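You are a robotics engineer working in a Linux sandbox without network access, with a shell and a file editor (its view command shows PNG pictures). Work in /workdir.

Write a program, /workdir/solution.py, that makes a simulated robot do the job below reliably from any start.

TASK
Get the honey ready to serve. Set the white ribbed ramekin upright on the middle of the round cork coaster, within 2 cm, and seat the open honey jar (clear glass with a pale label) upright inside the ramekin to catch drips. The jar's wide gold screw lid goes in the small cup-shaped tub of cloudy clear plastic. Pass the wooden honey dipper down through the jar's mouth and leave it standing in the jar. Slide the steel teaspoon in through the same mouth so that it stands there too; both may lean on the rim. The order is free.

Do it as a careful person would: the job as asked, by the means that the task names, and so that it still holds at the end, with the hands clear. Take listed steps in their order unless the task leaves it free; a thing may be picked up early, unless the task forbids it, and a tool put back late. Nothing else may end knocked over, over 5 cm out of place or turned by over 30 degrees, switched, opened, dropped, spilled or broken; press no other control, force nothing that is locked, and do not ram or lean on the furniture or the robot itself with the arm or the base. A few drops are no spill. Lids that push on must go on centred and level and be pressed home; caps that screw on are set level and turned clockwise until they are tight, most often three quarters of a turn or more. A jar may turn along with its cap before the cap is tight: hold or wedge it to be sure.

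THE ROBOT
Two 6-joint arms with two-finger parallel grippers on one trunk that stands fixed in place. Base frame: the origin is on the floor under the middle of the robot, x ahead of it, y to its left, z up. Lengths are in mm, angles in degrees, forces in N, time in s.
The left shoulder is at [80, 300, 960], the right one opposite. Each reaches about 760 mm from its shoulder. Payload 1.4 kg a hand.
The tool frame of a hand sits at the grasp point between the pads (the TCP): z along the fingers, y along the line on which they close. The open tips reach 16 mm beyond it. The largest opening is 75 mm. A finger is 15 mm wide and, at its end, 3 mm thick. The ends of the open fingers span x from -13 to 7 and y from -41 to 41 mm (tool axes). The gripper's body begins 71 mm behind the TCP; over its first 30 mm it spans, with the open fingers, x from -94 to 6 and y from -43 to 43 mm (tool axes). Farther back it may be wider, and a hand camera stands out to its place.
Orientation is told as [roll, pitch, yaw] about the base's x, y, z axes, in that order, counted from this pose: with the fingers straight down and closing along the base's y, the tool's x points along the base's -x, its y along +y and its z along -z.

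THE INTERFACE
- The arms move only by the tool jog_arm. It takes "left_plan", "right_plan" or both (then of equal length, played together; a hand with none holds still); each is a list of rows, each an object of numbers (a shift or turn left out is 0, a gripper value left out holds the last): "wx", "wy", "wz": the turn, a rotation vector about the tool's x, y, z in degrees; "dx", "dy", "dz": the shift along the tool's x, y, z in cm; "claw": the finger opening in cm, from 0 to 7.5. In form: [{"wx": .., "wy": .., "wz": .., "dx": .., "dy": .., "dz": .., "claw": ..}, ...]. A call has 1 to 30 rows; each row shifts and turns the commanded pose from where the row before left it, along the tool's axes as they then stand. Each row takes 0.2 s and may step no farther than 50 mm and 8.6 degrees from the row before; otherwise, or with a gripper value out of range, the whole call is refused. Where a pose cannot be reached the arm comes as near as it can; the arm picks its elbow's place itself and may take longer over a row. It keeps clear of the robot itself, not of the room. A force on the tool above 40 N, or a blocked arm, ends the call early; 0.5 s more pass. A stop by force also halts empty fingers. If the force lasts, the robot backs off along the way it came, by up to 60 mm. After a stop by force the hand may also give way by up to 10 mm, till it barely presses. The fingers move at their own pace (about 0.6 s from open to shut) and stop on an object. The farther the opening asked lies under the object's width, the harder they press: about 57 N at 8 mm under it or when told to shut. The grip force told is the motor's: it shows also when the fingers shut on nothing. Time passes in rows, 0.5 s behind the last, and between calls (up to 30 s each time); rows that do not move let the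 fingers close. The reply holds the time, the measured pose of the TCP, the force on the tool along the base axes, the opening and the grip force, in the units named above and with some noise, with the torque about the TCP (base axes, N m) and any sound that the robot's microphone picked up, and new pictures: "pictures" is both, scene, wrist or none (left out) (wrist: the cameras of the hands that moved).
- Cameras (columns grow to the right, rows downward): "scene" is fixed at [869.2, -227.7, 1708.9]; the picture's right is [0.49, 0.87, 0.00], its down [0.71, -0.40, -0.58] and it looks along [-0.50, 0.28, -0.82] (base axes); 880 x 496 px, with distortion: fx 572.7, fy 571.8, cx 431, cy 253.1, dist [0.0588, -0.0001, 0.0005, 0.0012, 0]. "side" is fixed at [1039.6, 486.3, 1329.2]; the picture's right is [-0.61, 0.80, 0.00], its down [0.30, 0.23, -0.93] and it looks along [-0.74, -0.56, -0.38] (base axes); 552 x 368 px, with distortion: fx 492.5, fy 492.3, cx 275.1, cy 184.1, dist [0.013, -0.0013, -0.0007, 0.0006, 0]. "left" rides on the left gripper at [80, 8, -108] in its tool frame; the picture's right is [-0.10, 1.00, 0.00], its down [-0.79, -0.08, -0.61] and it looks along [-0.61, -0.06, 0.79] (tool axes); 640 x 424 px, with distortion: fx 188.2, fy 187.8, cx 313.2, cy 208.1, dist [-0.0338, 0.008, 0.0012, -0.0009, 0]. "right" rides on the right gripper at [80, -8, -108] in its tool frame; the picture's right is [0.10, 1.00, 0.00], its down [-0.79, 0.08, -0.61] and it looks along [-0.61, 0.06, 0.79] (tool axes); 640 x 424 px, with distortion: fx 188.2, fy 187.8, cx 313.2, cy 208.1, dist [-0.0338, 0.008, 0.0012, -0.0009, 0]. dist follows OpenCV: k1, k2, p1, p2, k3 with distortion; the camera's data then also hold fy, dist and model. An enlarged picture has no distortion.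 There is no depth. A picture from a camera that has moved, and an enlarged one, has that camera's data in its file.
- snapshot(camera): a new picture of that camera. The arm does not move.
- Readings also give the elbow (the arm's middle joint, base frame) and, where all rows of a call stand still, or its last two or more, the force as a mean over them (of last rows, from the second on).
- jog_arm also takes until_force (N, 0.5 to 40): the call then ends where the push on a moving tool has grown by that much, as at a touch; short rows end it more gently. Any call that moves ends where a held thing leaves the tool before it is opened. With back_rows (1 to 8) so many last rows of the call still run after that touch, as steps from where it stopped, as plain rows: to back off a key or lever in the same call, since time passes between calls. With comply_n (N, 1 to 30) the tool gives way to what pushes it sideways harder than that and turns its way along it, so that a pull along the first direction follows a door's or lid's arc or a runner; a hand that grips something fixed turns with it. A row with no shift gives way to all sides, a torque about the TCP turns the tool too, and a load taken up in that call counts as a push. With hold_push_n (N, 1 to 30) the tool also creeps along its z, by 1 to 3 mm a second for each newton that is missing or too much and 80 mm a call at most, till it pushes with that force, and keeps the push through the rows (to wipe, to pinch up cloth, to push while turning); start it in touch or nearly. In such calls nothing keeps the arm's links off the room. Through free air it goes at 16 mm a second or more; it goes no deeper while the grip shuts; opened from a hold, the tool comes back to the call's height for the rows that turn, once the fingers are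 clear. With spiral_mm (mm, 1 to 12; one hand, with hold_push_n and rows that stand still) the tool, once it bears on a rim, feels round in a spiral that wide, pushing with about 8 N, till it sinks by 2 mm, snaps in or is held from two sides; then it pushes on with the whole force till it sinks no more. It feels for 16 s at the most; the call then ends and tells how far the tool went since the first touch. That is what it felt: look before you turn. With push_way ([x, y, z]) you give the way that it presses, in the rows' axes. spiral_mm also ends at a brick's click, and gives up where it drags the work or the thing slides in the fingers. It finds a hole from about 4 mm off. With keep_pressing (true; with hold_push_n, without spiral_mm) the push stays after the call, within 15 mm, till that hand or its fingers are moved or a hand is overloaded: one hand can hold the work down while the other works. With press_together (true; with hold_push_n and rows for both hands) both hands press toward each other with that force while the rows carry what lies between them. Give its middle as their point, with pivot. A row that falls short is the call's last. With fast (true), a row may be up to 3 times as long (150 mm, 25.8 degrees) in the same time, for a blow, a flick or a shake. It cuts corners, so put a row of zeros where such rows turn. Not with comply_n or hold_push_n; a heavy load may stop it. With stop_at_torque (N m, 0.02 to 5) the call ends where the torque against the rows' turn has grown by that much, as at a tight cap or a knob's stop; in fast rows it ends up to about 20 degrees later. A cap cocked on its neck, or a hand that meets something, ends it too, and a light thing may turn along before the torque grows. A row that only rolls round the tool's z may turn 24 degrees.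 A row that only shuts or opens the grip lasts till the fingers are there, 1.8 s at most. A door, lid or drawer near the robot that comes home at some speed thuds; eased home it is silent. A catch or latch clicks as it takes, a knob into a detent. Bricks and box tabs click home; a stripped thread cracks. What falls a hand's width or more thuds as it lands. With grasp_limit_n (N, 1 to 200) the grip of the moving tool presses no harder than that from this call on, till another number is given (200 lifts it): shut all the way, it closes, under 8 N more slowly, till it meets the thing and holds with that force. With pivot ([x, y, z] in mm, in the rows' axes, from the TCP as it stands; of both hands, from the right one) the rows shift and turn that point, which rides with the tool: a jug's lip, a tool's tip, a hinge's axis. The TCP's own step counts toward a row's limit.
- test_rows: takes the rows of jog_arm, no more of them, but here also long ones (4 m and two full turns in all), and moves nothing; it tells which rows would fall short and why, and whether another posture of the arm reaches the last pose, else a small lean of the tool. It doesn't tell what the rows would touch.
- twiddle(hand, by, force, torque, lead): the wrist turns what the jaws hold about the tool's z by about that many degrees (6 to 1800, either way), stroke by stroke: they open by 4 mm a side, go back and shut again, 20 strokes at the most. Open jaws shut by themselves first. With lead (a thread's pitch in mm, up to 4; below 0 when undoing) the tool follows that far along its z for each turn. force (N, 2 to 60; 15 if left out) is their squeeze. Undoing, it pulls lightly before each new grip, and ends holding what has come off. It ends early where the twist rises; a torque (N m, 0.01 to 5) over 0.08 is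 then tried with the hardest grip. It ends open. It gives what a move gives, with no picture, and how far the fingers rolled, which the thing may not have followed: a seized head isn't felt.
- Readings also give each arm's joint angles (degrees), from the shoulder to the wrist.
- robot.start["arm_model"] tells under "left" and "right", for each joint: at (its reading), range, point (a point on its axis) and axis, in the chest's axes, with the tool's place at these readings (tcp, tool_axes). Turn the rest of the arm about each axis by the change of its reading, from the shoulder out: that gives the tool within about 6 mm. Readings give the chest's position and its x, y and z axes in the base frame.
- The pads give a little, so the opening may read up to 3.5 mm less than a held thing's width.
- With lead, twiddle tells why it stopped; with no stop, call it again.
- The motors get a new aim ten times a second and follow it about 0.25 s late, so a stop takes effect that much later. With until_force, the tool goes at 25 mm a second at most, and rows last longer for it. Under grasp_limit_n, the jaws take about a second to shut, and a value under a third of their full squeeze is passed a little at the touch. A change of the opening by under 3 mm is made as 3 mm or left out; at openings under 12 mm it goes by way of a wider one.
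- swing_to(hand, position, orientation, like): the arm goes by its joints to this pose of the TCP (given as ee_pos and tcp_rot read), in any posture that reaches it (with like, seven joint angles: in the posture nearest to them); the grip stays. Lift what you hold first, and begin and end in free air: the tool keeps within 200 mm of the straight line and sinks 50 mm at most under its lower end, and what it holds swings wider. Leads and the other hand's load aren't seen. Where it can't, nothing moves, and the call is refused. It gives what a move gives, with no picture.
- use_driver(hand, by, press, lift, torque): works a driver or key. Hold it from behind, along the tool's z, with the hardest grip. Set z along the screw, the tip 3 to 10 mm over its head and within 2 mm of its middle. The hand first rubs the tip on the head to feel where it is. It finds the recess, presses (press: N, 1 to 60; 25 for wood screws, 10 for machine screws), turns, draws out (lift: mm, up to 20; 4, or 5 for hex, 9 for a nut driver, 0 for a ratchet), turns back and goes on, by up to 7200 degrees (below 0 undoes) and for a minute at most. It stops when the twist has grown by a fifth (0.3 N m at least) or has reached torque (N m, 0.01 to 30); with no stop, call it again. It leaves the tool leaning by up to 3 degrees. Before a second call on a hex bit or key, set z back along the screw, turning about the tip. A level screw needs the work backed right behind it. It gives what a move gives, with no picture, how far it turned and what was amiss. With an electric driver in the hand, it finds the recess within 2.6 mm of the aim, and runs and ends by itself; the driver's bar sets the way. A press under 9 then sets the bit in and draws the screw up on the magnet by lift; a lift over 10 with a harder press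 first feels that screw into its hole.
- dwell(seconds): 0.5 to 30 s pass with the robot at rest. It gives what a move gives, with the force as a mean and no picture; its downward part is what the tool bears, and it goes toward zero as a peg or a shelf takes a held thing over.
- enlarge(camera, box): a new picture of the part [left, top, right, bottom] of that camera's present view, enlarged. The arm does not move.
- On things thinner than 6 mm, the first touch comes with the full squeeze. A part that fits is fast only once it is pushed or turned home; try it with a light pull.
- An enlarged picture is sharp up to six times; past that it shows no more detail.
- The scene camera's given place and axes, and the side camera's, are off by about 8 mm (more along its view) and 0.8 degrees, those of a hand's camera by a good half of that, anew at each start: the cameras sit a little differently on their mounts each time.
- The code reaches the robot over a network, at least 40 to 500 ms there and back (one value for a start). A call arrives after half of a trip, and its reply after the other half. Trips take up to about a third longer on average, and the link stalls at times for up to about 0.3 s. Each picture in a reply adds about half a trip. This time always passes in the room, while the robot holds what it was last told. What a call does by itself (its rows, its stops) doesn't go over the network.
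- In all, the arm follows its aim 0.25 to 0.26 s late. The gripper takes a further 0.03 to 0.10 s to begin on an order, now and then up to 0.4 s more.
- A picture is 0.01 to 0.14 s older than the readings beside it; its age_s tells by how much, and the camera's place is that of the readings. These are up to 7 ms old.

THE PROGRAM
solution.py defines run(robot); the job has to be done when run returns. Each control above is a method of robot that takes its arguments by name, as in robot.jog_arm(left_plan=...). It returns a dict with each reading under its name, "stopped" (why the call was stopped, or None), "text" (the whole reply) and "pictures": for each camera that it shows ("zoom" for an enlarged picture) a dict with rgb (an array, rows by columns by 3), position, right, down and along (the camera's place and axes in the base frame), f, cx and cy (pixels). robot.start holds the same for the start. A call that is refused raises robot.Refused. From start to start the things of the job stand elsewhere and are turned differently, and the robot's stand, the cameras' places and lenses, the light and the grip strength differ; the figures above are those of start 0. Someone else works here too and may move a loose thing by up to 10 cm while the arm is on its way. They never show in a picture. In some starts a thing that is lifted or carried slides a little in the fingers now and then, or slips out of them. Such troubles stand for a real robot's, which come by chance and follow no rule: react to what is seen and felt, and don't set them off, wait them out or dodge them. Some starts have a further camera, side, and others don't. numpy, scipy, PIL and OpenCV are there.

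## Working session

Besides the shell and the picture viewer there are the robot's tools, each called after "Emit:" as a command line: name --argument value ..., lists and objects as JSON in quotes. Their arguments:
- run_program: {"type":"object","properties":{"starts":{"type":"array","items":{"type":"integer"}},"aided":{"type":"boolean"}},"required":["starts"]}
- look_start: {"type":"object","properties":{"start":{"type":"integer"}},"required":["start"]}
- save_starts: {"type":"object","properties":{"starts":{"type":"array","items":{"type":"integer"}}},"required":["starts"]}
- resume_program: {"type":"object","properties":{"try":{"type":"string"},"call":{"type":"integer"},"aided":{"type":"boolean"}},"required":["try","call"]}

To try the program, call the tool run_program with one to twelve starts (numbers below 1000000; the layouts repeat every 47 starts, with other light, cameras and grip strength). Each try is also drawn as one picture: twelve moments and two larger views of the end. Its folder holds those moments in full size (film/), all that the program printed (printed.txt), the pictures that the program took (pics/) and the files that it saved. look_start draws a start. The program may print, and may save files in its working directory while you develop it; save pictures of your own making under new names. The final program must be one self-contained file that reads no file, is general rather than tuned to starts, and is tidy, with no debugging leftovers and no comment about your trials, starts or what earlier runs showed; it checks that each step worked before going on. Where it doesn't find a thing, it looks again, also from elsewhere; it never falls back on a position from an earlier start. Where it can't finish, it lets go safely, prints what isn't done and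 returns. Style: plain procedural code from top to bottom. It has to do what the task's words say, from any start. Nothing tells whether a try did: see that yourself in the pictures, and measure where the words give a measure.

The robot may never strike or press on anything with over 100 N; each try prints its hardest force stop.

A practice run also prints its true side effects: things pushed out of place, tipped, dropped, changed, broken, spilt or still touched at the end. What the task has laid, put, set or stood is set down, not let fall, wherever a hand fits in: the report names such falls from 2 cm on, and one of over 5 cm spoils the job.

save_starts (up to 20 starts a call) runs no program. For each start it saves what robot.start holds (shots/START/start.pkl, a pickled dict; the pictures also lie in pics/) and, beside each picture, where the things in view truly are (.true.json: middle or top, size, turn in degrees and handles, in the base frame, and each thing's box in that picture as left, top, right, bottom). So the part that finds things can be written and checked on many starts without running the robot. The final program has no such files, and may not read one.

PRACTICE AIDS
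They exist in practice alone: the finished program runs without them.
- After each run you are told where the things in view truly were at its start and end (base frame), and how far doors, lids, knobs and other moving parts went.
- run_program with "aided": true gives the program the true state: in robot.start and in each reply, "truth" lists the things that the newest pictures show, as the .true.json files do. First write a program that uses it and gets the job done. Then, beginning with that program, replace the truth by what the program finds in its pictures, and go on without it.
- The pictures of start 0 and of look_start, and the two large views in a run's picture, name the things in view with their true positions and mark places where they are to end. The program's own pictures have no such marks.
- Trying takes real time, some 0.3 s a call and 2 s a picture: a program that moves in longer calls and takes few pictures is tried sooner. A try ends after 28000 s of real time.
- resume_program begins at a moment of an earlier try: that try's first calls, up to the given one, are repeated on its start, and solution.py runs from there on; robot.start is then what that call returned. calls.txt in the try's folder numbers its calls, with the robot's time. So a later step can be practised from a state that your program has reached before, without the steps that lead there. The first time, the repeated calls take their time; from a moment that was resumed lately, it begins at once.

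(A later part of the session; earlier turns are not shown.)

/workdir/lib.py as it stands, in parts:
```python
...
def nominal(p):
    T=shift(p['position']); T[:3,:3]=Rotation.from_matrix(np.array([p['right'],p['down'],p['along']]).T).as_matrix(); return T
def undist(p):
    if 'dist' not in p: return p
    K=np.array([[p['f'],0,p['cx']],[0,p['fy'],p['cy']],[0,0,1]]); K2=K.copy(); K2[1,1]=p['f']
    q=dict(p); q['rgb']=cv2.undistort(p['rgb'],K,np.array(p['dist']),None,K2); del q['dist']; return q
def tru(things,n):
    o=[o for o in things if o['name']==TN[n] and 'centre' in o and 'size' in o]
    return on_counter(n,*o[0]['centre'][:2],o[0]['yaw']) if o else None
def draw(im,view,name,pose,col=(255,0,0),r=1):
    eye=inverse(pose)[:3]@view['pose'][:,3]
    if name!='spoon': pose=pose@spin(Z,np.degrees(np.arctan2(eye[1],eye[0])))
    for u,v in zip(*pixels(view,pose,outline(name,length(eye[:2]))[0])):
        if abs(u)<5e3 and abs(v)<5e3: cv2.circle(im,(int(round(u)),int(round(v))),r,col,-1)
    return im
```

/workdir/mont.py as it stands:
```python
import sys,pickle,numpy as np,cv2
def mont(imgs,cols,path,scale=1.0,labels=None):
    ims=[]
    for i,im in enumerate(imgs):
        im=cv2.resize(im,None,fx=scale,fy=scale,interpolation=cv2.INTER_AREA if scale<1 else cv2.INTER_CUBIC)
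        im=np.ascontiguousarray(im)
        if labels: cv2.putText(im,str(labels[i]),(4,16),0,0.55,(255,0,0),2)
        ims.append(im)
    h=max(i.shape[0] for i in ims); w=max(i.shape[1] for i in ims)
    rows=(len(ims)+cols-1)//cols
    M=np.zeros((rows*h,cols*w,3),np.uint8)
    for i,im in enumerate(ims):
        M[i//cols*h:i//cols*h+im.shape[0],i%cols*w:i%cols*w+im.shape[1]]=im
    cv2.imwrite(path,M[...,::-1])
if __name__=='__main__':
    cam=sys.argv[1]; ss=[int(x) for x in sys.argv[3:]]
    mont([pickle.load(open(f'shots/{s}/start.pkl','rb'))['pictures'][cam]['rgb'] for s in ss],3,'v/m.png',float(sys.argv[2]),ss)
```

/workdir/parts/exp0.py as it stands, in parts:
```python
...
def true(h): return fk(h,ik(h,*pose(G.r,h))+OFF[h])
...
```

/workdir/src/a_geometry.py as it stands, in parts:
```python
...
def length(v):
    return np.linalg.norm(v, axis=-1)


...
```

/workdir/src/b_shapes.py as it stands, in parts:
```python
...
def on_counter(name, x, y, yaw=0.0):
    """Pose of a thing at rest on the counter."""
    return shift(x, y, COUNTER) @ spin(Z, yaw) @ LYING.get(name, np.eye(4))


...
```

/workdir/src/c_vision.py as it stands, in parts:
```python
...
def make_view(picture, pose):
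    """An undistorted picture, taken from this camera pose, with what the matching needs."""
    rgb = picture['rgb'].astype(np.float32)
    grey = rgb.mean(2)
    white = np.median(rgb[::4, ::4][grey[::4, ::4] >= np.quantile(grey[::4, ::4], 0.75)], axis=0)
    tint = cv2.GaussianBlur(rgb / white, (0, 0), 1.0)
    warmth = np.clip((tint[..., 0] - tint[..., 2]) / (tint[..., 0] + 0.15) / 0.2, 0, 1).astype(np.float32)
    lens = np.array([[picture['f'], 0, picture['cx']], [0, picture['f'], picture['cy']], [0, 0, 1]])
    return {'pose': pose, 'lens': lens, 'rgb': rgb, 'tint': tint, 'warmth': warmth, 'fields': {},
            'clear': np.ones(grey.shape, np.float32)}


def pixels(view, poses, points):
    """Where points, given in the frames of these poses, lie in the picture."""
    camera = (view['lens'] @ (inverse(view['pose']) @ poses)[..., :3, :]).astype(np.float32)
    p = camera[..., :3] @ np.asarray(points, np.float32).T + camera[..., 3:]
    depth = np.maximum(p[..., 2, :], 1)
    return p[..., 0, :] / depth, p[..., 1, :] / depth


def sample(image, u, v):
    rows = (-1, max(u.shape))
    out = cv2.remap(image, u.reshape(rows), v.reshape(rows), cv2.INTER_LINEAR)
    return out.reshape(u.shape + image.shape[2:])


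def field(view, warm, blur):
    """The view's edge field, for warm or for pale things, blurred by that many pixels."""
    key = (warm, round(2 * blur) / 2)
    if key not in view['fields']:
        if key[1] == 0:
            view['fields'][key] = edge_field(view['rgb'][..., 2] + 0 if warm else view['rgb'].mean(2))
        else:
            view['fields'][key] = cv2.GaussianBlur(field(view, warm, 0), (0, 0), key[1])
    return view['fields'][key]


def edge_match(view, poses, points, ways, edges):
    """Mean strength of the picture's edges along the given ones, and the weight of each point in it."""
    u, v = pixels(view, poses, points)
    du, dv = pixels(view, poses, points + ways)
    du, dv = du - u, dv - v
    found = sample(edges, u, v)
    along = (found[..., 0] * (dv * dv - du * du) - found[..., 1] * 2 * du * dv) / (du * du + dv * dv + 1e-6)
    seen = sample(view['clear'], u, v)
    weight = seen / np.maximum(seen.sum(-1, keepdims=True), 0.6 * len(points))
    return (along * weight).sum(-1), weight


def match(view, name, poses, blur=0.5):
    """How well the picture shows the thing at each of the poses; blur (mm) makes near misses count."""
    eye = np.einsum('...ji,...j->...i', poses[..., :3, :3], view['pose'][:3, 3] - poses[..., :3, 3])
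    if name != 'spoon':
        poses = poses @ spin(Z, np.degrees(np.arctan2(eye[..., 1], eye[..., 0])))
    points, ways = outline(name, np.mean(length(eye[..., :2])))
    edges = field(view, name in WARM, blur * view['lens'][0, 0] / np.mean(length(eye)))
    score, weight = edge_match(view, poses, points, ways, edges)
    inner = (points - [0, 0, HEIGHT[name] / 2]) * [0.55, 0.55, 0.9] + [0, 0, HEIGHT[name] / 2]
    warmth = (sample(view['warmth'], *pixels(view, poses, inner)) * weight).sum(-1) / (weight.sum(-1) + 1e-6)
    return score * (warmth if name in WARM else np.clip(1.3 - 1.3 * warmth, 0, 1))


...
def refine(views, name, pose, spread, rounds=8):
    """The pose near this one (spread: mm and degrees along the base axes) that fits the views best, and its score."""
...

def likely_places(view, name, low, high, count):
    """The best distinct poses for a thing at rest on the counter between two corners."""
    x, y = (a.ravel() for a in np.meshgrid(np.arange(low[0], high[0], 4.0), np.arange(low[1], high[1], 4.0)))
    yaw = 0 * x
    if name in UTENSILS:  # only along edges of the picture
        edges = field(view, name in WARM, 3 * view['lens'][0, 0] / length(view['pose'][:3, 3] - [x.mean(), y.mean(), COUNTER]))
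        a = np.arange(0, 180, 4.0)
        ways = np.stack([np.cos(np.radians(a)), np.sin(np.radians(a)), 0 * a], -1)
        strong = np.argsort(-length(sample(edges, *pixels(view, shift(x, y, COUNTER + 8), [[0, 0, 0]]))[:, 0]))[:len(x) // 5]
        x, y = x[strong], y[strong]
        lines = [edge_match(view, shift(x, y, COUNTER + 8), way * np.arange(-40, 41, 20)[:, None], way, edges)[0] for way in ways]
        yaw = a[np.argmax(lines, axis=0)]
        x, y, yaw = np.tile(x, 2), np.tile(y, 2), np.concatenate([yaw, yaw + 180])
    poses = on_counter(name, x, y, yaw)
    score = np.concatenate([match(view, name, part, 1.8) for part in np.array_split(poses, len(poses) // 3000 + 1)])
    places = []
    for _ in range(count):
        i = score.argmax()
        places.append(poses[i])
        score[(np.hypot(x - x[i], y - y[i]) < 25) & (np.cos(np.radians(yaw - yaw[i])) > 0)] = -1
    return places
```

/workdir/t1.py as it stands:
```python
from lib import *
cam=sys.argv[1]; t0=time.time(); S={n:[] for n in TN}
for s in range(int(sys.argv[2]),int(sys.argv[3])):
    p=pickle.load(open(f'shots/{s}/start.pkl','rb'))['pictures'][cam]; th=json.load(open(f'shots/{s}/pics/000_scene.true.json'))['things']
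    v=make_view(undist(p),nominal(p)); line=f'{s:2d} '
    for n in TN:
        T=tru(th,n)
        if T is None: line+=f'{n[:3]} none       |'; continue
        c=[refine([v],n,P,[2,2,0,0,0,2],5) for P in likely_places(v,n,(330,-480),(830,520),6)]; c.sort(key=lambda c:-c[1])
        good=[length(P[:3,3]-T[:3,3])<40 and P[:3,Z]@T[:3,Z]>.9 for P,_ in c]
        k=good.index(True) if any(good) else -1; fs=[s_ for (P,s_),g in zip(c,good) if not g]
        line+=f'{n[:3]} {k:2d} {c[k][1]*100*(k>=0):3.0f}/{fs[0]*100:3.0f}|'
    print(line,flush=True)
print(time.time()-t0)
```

```bash
cd /workdir && python - <<'EOF'
s=open('src/c_vision.py').read()
s=s.replace("return (along * weight).sum(-1), weight","return (np.tanh(1.5 * along) * weight).sum(-1), weight")
s=s.replace("""    return {'pose': pose, 'lens': lens, 'rgb': rgb, 'tint': tint, 'warmth': warmth, 'fields': {},
""","""    plain = (np.clip((tint.mean(2) - 0.55) / 0.2, 0, 1) * (1 - warmth)).astype(np.float32)
    return {'pose': pose, 'lens': lens, 'rgb': rgb, 'warmth': warmth, 'plain': plain, 'fields': {},
""")
s=s.replace('''def likely_places(''','''def suits(view, name, poses):
    """From 0 to 1: bare counter shows all round a lying utensil but not in the spoon's bowl, and through the tub."""
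    if name == 'tub':
        return sample(view['plain'], *pixels(view, poses, [[x, y, z] for x in (-20, 20) for y in (-20, 20) for z in (5, 35)])).mean(-1)
    if name not in UTENSILS:
        return 1
    beside = [[5, side * (r + 9), z] for r, z in WALLS[name] for side in (-1, 1)] + [[5, 0, z] for z in (-80, -80, 80, 80)]
    inside = [[-2, y, z] for y in (-6, 0, 6) for z in (38, 47, 56)]
    around, within = (sample(view['plain'], *pixels(view, poses, points)).mean(-1) for points in (beside, inside))
    return np.minimum(around / 0.85, 1) ** 2 * np.minimum((1 - within) / 0.35, 1)


def likely_places(''')
s=s.replace("""    score = np.concatenate([match(view, name, part, 1.8) for part in np.array_split(poses, len(poses) // 3000 + 1)])
""","""    parts = np.array_split(poses, len(poses) // 3000 + 1)
    score = np.concatenate([match(view, name, part, 1.8) * suits(view, name, part) for part in parts])
""")
open('src/c_vision.py','w').write(s)
s=open('t1.py').read()
s=s.replace("c.sort(key=lambda c:-c[1])","c=[(P,x*suits(v,n,P)) for P,x in c if n in('ramekin','coaster','jar','lid') or all(length(P[:2,3]-o[:2,3])>35 for o in got)]; c.sort(key=lambda c:-c[1]); got+=[c[0][0]]").replace("line=f'{s:2d} '","line=f'{s:2d} '; got=[]")
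open('t1.py','w').write(s)
EOF
(OMP_NUM_THREADS=1 python t1.py scene 0 24 > v/a.txt &  OMP_NUM_THREADS=1 python t1.py scene 24 48 > v/b.txt; wait); cat v/a.txt v/b.txt
```

```text
 0 ram  0  78/ 56|coa  0  99/ 50|jar  0  74/ 48|lid  0  87/ 39|tub  0  61/ 34|dip  0  93/ 54|spo  0  55/ 26|
 1 ram  0  83/ 52|coa  0  99/ 24|jar  0  70/ 51|lid  0  82/ 38|tub  0  61/ 44|dip  0  85/ 47|spo  0  68/ 66|
 2 ram  0  63/ 58|coa  0 100/ 19|jar  0  65/ 39|lid  0  89/ 41|tub  0  53/ 52|dip  0  67/ 41|spo  0  87/ 52|
 3 ram  0  69/ 44|coa  0  99/ 21|jar  0  55/ 39|lid  0  79/ 41|tub  0  54/ 34|dip  0  67/ 45|spo  0  84/ 39|
 4 ram  0  71/ 48|coa  0  99/ 40|jar  0  49/ 36|lid  0  79/ 41|tub  0  62/ 40|dip  0  69/ 61|spo  0  82/ 60|
 5 ram  0  75/ 51|coa  0  99/ 46|jar  0  60/ 49|lid  0  86/ 48|tub  1  42/ 46|dip  0  86/ 56|spo  0  86/ 49|
 6 ram  0  84/ 47|coa  0  99/ 42|jar  0  57/ 39|lid  0  85/ 42|tub  0  48/ 39|dip  3  16/ 30|spo -1   0/ 60|
 7 ram  0  75/ 44|coa  0  99/ 44|jar  0  58/ 40|lid  0  84/ 37|tub  0  51/ 42|dip  0  95/ 40|spo  1  54/ 59|
 8 ram  0  72/ 53|coa  0  98/ 50|jar  0  71/ 39|lid  0  83/ 40|tub  0  73/ 39|dip  0  94/ 51|spo  1  43/ 44|
 9 ram  0  68/ 38|coa  0  99/ 47|jar  0  52/ 35|lid  0  88/ 47|tub  0  61/ 35|dip  0  56/ 36|spo  0  82/ 59|
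10 ram  0  82/ 43|coa  0  99/ 42|jar  0  65/ 40|lid  0  75/ 37|tub  0  56/ 39|dip  4  13/ 16|spo  1  43/ 44|
11 ram  0  75/ 36|coa  0  99/ 51|jar  0  63/ 43|lid  0  74/ 41|tub  0  46/ 44|dip  0  97/ 48|spo  0  66/ 61|
12 ram  0  70/ 40|coa  0  97/ 35|jar  0  71/ 31|lid  0  88/ 35|tub  0  56/ 32|dip  0  96/ 43|spo -1   0/ 62|
13 ram  0  77/ 51|coa  0  99/ 47|jar  0  59/ 40|lid  0  89/ 44|tub  0  69/ 45|dip  0  78/ 40|spo  0  55/ 48|
14 ram  0  62/ 41|coa  0 100/ 36|jar  0  65/ 44|lid  0  79/ 48|tub  2  38/ 45|dip  0  88/ 54|spo -1   0/ 48|
15 ram  0  87/ 52|coa  0 100/ 42|jar  0  73/ 42|lid  0  84/ 44|tub  0  56/ 40|dip -1   0/ 10|spo  0  87/ 69|
16 ram  0  71/ 41|coa  0  98/ 42|jar  0  63/ 36|lid  0  82/ 39|tub  0  51/ 41|dip  1  51/ 51|spo  0  86/ 72|
17 ram  0  65/ 48|coa  0  99/ 50|jar  0  44/ 35|lid  0  74/ 44|tub  0  65/ 42|dip  1  24/ 33|spo  0  89/ 50|
18 ram  0  77/ 42|coa  0  99/ 50|jar  0  64/ 45|lid  0  88/ 39|tub  0  48/ 32|dip  0  92/ 55|spo  0  75/ 69|
19 ram  0  75/ 63|coa  0 100/ 43|jar  0  75/ 39|lid  0  83/ 45|tub  0  54/ 40|dip  0  97/ 62|spo  0  77/ 63|
20 ram  0  73/ 46|coa  0  99/ 39|jar  0  58/ 32|lid  0  89/ 43|tub  0  57/ 35|dip  0  84/ 50|spo -1   0/ 46|
21 ram  0  85/ 39|coa  0  99/ 21|jar  0  58/ 39|lid  0  77/ 37|tub  0  58/ 42|dip  0  75/ 35|spo  0  61/ 56|
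22 ram  0  78/ 38|coa  0  99/ 41|jar  0  58/ 40|lid  0  50/ 40|tub  0  58/ 46|dip  0  91/ 39|spo  0  80/ 48|
23 ram  0  74/ 59|coa  0  99/ 49|jar  0  66/ 48|lid  0  82/ 42|tub  1  46/ 50|dip  0  53/ 35|spo  0  85/ 47|
30.233597993850708
24 ram  0  67/ 64|coa  0  99/ 35|jar  0  63/ 50|lid  0  52/ 44|tub  1  38/ 45|dip  0  95/ 85|spo  0  87/ 50|
25 ram  0  74/ 50|coa  0  99/ 41|jar  0  59/ 55|lid  0  88/ 51|tub  0  48/ 47|dip  0  85/ 34|spo  0  65/ 61|
26 ram  0  71/ 54|coa  0  99/ 24|jar  0  64/ 51|lid  0  78/ 41|tub  0  55/ 39|dip  0  69/ 42|spo -1   0/ 68|
27 ram  0  77/ 45|coa  0  99/ 38|jar  0  62/ 33|lid  0  80/ 42|tub  0  41/ 35|dip  0  51/ 28|spo  0  77/ 66|
28 ram  0  73/ 49|coa  0  99/ 39|jar  0  56/ 36|lid  0  84/ 40|tub  0  43/ 35|dip  0  83/ 20|spo  0  78/ 65|
29 ram  0  80/ 45|coa  0  99/ 42|jar  0  54/ 39|lid  0  57/ 38|tub  1  40/ 44|dip  0  92/ 39|spo  0  85/ 52|
30 ram  0  65/ 38|coa  0  99/ 44|jar  0  59/ 38|lid  0  79/ 46|tub  0  60/ 36|dip  0  93/ 48|spo  0  84/ 44|
31 ram  0  66/ 50|coa  0 100/ 40|jar  0  43/ 34|lid  0  88/ 48|tub  0  58/ 33|dip  0  65/ 27|spo  0  69/ 44|
32 ram  0  80/ 55|coa  0  99/ 54|jar  0  64/ 54|lid  0  80/ 37|tub  0  66/ 42|dip  0  81/ 30|spo  0  74/ 70|
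33 ram  0  66/ 60|coa  0  99/ 43|jar  0  65/ 51|lid  0  87/ 42|tub  0  50/ 38|dip  0  42/ 33|spo  0  89/ 46|
34 ram  0  65/ 43|coa  0  98/ 54|jar  0  47/ 33|lid  0  52/ 41|tub  0  67/ 32|dip  0  96/ 57|spo -1   0/ 56|
35 ram  0  69/ 47|coa  0  99/ 52|jar  0  59/ 37|lid  0  83/ 40|tub  0  70/ 30|dip  0  55/ 27|spo  1  59/ 65|
36 ram  0  67/ 38|coa  0  99/ 42|jar  0  57/ 37|lid  0  86/ 38|tub  0  63/ 27|dip -1   0/ 14|spo  0  84/ 52|
37 ram  0  69/ 40|coa  0  99/ 45|jar  0  53/ 36|lid  0  81/ 46|tub  0  56/ 30|dip  0  74/ 40|spo  0  86/ 36|
38 ram  0  71/ 45|coa  0  99/ 42|jar  0  56/ 34|lid  0  80/ 39|tub  0  42/ 28|dip  1  19/ 24|spo  0  81/ 52|
39 ram  0  71/ 48|coa  0 100/ 40|jar  1  40/ 41|lid  0  64/ 43|tub  0  45/ 41|dip  4  15/ 40|spo  0  80/ 60|
40 ram  0  85/ 49|coa  0  99/ 40|jar  0  62/ 40|lid  0  77/ 38|tub  0  52/ 45|dip  0  84/ 40|spo -1   0/ 46|
41 ram  0  85/ 44|coa  0  99/ 47|jar  0  54/ 42|lid  0  72/ 39|tub  0  52/ 29|dip -1   0/ 12|spo  0  68/ 40|
42 ram  0  65/ 36|coa  0  99/ 51|jar  0  52/ 27|lid  0  87/ 42|tub  0  50/ 30|dip  1  18/ 20|spo  0  91/ 40|
43 ram  0  65/ 49|coa  0 100/ 41|jar  0  72/ 43|lid  0  77/ 45|tub  0  58/ 43|dip -1   0/ 21|spo -1   0/ 43|
44 ram  0  82/ 49|coa  0  99/ 38|jar  0  71/ 40|lid  0  85/ 38|tub  0  56/ 37|dip -1   0/ 20|spo  0  82/ 51|
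45 ram  0  73/ 45|coa  0  99/ 42|jar  0  73/ 40|lid  0  79/ 41|tub  0  41/ 38|dip  0  56/ 21|spo  0  89/ 66|
46 ram  0  72/ 44|coa  0  97/ 28|jar  0  49/ 31|lid  0  80/ 41|tub -1   0/ 28|dip -1   0/ 29|spo -1   0/ 80|
47 ram  0  68/ 46|coa  0  99/ 43|jar  0  70/ 38|lid  0  85/ 40|tub  0  59/ 44|dip  0  69/ 37|spo  0  80/ 42|
30.51711082458496
```

```bash
cd /workdir && cat > t2.py <<'EOF'
from lib import *
n=sys.argv[1]; ims=[]; lab=[]
for s in map(int,sys.argv[2:]):
    p=undist(pickle.load(open(f'shots/{s}/start.pkl','rb'))['pictures']['scene']); th=json.load(open(f'shots/{s}/pics/000_scene.true.json'))['things']
    v=make_view(p,nominal(p)); T=tru(th,n)
    c=[refine([v],n,P,[2,2,0,0,0,2],5) for P in likely_places(v,n,(330,-480),(830,520),6)]; c=[(P,x*suits(v,n,P)) for P,x in c]; c.sort(key=lambda c:-c[1])
    bad=[x for x in c if not(length(x[0][:3,3]-T[:3,3])<40 and x[0][:3,Z]@T[:3,Z]>.9)][0]
    g=refine([v],n,likely_places(v,n,T[:2,3]-30,T[:2,3]+30,1)[0],[2,2,0,0,0,2])
    for P,x in (bad,g):
        im=cv2.copyMakeBorder(p['rgb'],99,99,99,99,0); u,w=[int(a[0])+99 for a in pixels(v,P,[[0,0,HEIGHT[n]/2]])]
        im=cv2.resize(im[w-60:w+60,u-60:u+60],None,fx=2,fy=2); v2=dict(v); v2['lens']=np.array([[2,0,-2*(u-99-60)+.5],[0,2,-2*(w-99-60)+.5],[0,0,1]])@v['lens']
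        ims.append(draw(im,v2,n,P,r=0)); lab.append(f'{s} {x:.2f} {suits(v,n,P):.2f}')
mont(ims,6,'v/m.png',1,lab)
EOF
python t2.py spoon 1 7 8 10 12 14 20 26 34 35 40 46
```

```text
(no output)
```

View /workdir/v/m.png

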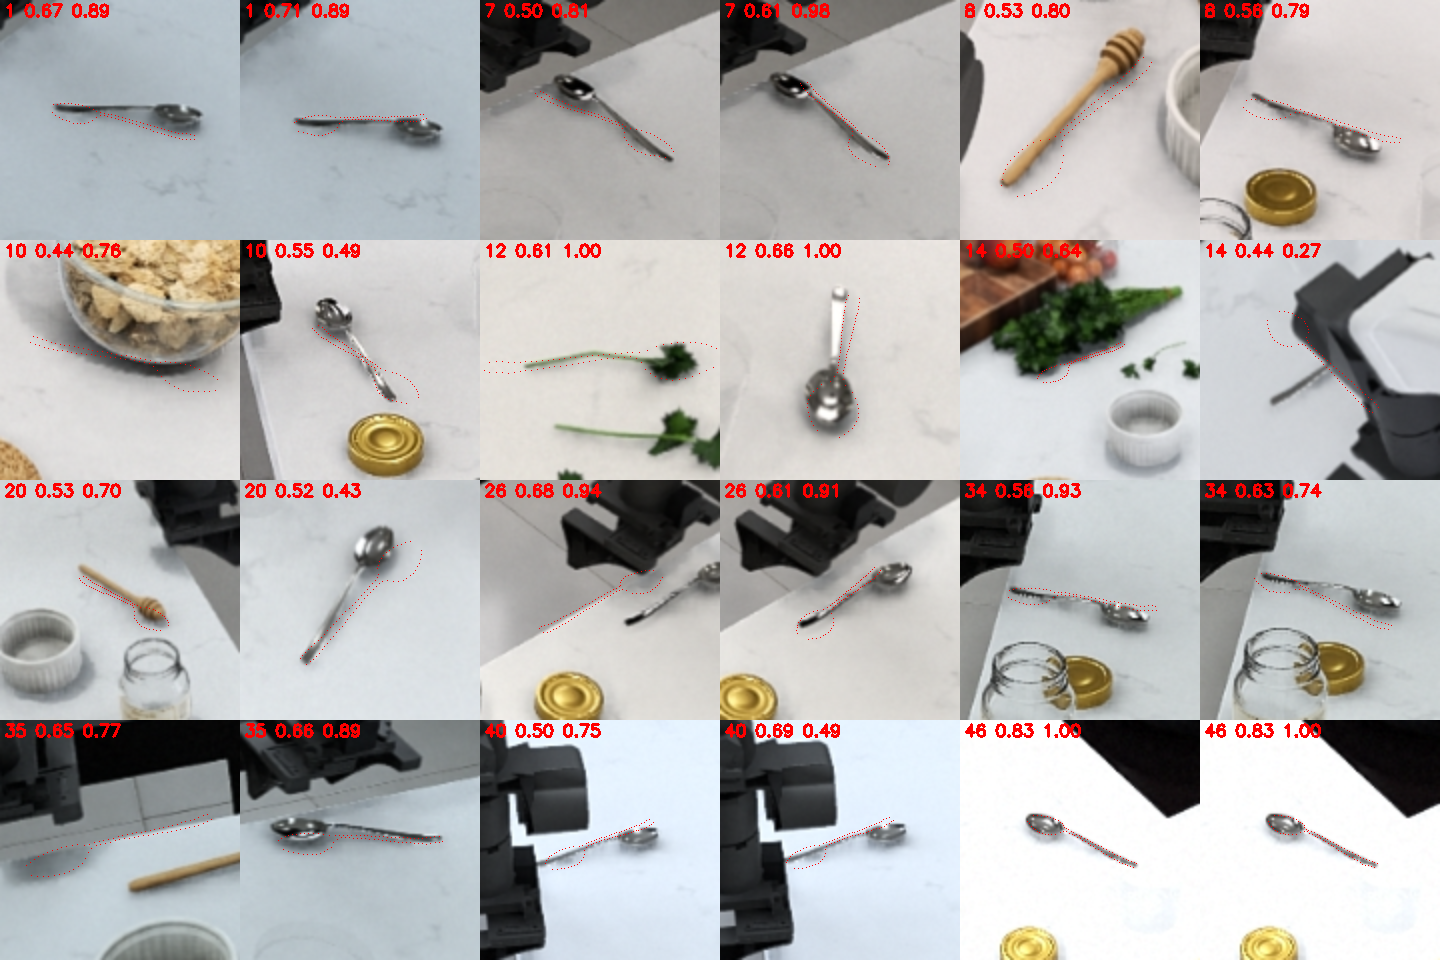

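```bash
cd /workdir && python - <<'EOF'
s=open('src/c_vision.py').read()
a=s.index("    warmth = np.clip((tint"); b=s.index("def pixels(")
s=s[:a]+'''    red, green, blue = np.moveaxis(tint, 2, 0)
    warmth = np.clip(np.minimum(red - blue, 3 * (red - green) + 0.15) / (red + 0.15) / 0.2, 0, 1)
    pale = np.clip(1.3 - np.ptp(tint, axis=2) / (tint.max(2) + 0.15) / 0.17, 0, 1)
    lens = np.array([[picture['f'], 0, picture['cx']], [0, picture['f'], picture['cy']], [0, 0, 1]])
    return {'pose': pose, 'lens': lens, 'rgb': rgb, 'light': green + 0, 'warm': warmth, 'pale': pale, 'made': {},
            'bare': np.clip((green - 0.5) / 0.2, 0, 1) * pale, 'clear': np.ones_like(grey)}


'''+s[b:]
s=s.replace("view['fields']","view['made']")
s=s.replace("""    warmth = (sample(view['warmth'], *pixels(view, poses, inner)) * weight).sum(-1) / (weight.sum(-1) + 1e-6)
    return score * (warmth if name in WARM else np.clip(1.3 - 1.3 * warmth, 0, 1))
""","""    colour = sample(view['warm' if name in WARM else 'pale'], *pixels(view, poses, inner))
    return score * (colour * weight).sum(-1) / (weight.sum(-1) + 1e-6)
""")
a=s.index("def suits(")
s=s[:a]+'''def contrast(view, distance):
    """From 0 to 1: how much the brightness changes within a few millimetres, seen from that far."""
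    size = 2 * int(2.5 * view['lens'][0, 0] / distance + 0.5) + 1
    if size not in view['made']:
        change = cv2.morphologyEx(view['light'], cv2.MORPH_GRADIENT, np.ones((size, size), np.uint8))
        view['made'][size] = np.clip((change - 0.07) / 0.12, 0, 1)
    return view['made'][size]


def suits(view, name, poses):
    """From 0 to 1: a lying utensil stands out from bare counter all round it; the counter shows through the tub."""
    def share(image, points):
        return sample(image, *pixels(view, poses, points)).mean(-1)

    if name == 'tub':
        return share(view['bare'], [[x, y, z] for x in (-20, 20) for y in (-20, 20) for z in (5, 35)])
    if name not in UTENSILS:
        return 1
    busy = contrast(view, np.mean(length(poses[..., :3, 3] - view['pose'][:3, 3])))
    beside = [[3, side * y, z] for y, z in ((14, -62), (14, -48), (14, -25), (14, 0), (25, 46)) for side in (-1, 1)]
    around = share(view['bare'] * (1 - 0.7 * busy), beside + [[3, 0, -82], [-3, 0, 83]])
    handle = share(busy, [[4, 0, -64], [4, 0, -48], [1, 0, -30], [-2, 0, -12], [-5, 0, 8]])
    head = np.minimum(*(share(busy, [[-3, side * 10, z] for z in (41, 48, 55)]) for side in (-1, 1)))
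    return np.minimum(around / 0.8, 1) * handle * np.minimum(head / 0.7, 1)


def likely_places(view, name, low, high, count):
    """The best distinct poses for a thing at rest on the counter between two corners."""
    x, y = (a.ravel() for a in np.meshgrid(np.arange(low[0], high[0], 4.0), np.arange(low[1], high[1], 4.0)))
    poses = on_counter(name, x, y)
    if name in UTENSILS:
        busy = contrast(view, length(poses[len(x) // 2, :3, 3] - view['pose'][:3, 3]))
        around = [[0, 20 * np.cos(a), 20 * np.sin(a)] for a in np.arange(8) * np.pi / 4]
        thin = sample(busy, *pixels(view, poses, [[-3, 0, 0]]))[:, 0] * sample(view['bare'], *pixels(view, poses, around)).mean(-1)
        keep = np.argsort(-thin)[:1500]
        poses = on_counter(name, x[keep], y[keep], np.arange(0, 360, 4.0)[:, None])
        fit = np.concatenate([suits(view, name, part) for part in np.array_split(poses, 15)])
        poses = poses.reshape(-1, 4, 4)[np.argsort(-fit.ravel())[:3000]]
    parts = np.array_split(poses, len(poses) // 3000 + 1)
    score = np.concatenate([match(view, name, part, 1.8) * suits(view, name, part) for part in parts])
    places = []
    for _ in range(count):
        places.append(poses[score.argmax()])
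        score[(length(poses[:, :3, 3] - places[-1][:3, 3]) < 25) & (poses[:, :3, Z] @ places[-1][:3, Z] > 0.9)] = -1
    return places
'''
open('src/c_vision.py','w').write(s)
s=open('t1.py').read().replace("<40","<55"); open('t1.py','w').write(s)
EOF
(OMP_NUM_THREADS=1 python t1.py scene 0 24 > v/a.txt &  OMP_NUM_THREADS=1 python t1.py scene 24 48 > v/b.txt; wait); cat v/a.txt v/b.txt | cut -c1-3,63-200
```

```text
 0 |tub  0  62/ 36|dip  0  58/  6|spo  4   7/ 37|
 1 |tub  0  61/ 51|dip  0  58/  3|spo  2  17/ 36|
 2 |tub  0  53/ 51|dip  2   9/ 29|spo  0  71/ 31|
 3 |tub  0  54/ 34|dip  2  36/ 47|spo  0  83/ 43|
 4 |tub  0  62/ 33|dip  0  16/ 10|spo  0  28/ 26|
 5 |tub  0  46/ 38|dip  0  29/  7|spo  0  58/ 54|
 6 |tub  0  49/ 39|dip  4   2/ 13|spo  0  59/ 42|
 7 |tub  0  53/ 51|dip  0  93/ 20|spo  1  54/ 66|
 8 |tub  0  73/ 44|dip  0  92/ 50|spo  0  42/ 26|
 9 |tub  0  61/ 35|dip  0  56/ 48|spo  0  80/ 43|
10 |tub  0  56/ 39|dip  4   5/ 14|spo  3  21/ 37|
11 |tub  0  47/ 33|dip  0  96/ 37|spo  1  12/ 21|
12 |tub  0  56/ 35|dip  0  94/ 51|spo  0  61/ 25|
13 |tub  0  69/ 53|dip  0  73/ 36|spo  2  38/ 53|
14 |tub  2  38/ 46|dip  0  63/ 11|spo -1   0/ 51|
15 |tub  0  56/ 46|dip -1   0/  5|spo  0  66/ 29|
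24 |tub  2  38/ 44|dip  2   3/  6|spo -1   0/ 37|
25 |tub  0  48/ 47|dip  1   4/  4|spo  0  42/ 38|
26 |tub  0  55/ 55|dip  0  47/ 27|spo  0  67/ 33|
27 |tub  0  41/ 35|dip  0  19/ 11|spo  0  57/ 33|
28 |tub  0  41/ 35|dip  0  80/  5|spo  0  76/ 42|
29 |tub  1  40/ 48|dip  0  93/ 40|spo  0  64/ 15|
30 |tub  0  61/ 38|dip  0  38/ 17|spo  0  82/ 42|
31 |tub  0  58/ 33|dip  0  53/ 46|spo  0  68/ 24|
32 |tub  0  66/ 43|dip  0  24/ 13|spo  4  32/ 51|
33 |tub  0  50/ 38|dip  2  19/ 31|spo  0  48/ 15|
34 |tub  0  68/ 32|dip  0  21/  2|spo  2  20/ 41|
35 |tub  0  70/ 38|dip  0  53/ 32|spo  2  59/ 78|
36 |tub  0  63/ 35|dip  4   8/ 11|spo  0  81/ 43|
37 |tub  0  56/ 30|dip  0  68/ 19|spo  0  79/ 34|
38 |tub  0  42/ 32|dip  3   4/  7|spo -1   0/ 41|
39 |tub  0  45/ 41|dip  0   9/  9|spo  2  30/ 54|
40 |tub  0  52/ 48|dip  0  91/ 38|spo  2  28/ 38|
41 |tub  0  52/ 49|dip -1   0/ 10|spo  1  33/ 36|
42 |tub  0  50/ 31|dip  2   2/ 14|spo -1   0/ 64|
43 |tub  0  58/ 43|dip  0  17/  4|spo -1   0/ 47|
44 |tub  0  56/ 39|dip  0  15/ 11|spo  0  54/ 33|
45 |tub  0  41/ 39|dip  0  24/ 12|spo  0  70/ 45|
46 |tub -1   0/ 28|dip -1   0/  4|spo  0  76/ 40|
47 |tub  0  59/ 46|dip  0  49/ 38|spo  1  51/ 59|
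28.Traceback (most recent call last):
  File "/workdir/t1.py", line 12, in <module>
    line+=f'{n[:3]} {k:2d} {c[k][1]*100*(k>=0):3.0f}/{fs[0]*100:3.0f}|'
                                                      ~~^^^
IndexError: list index out of range
```

```bash
cd /workdir && cat > t3.py <<'EOF'
from lib import *
ims=[];lab=[]
for n,s in (('dipper',4),('dipper',25),('spoon',0),('spoon',34)):
    p=undist(pickle.load(open(f'shots/{s}/start.pkl','rb'))['pictures']['scene']); th=json.load(open(f'shots/{s}/pics/000_scene.true.json'))['things']
    v=make_view(p,nominal(p)); T=tru(th,n); P,x=refine([v],n,T,[10,10,0,0,0,2])
    u,w=[int(a[0]) for a in pixels(v,P,[[0,0,0]])]; v2=dict(v); v2['lens']=np.array([[2,0,-2*(u-70)+.5],[0,2,-2*(w-70)+.5],[0,0,1]])@v['lens']
    for m in (p['rgb'],v['bare'],contrast(v,length(P[:3,3]-v['pose'][:3,3])),v['warm']):
        if m.ndim==2: m=np.dstack([m*255]*3).astype(np.uint8)
        ims.append(draw(cv2.resize(m[w-70:w+70,u-70:u+70],None,fx=2,fy=2),v2,n,P,r=0)); lab.append(f'{s} {x:.2f} {suits(v,n,P):.2f}')
mont(ims,4,'v/m.png',1,lab)
EOF
python t3.py
```

```text
(no output)
```

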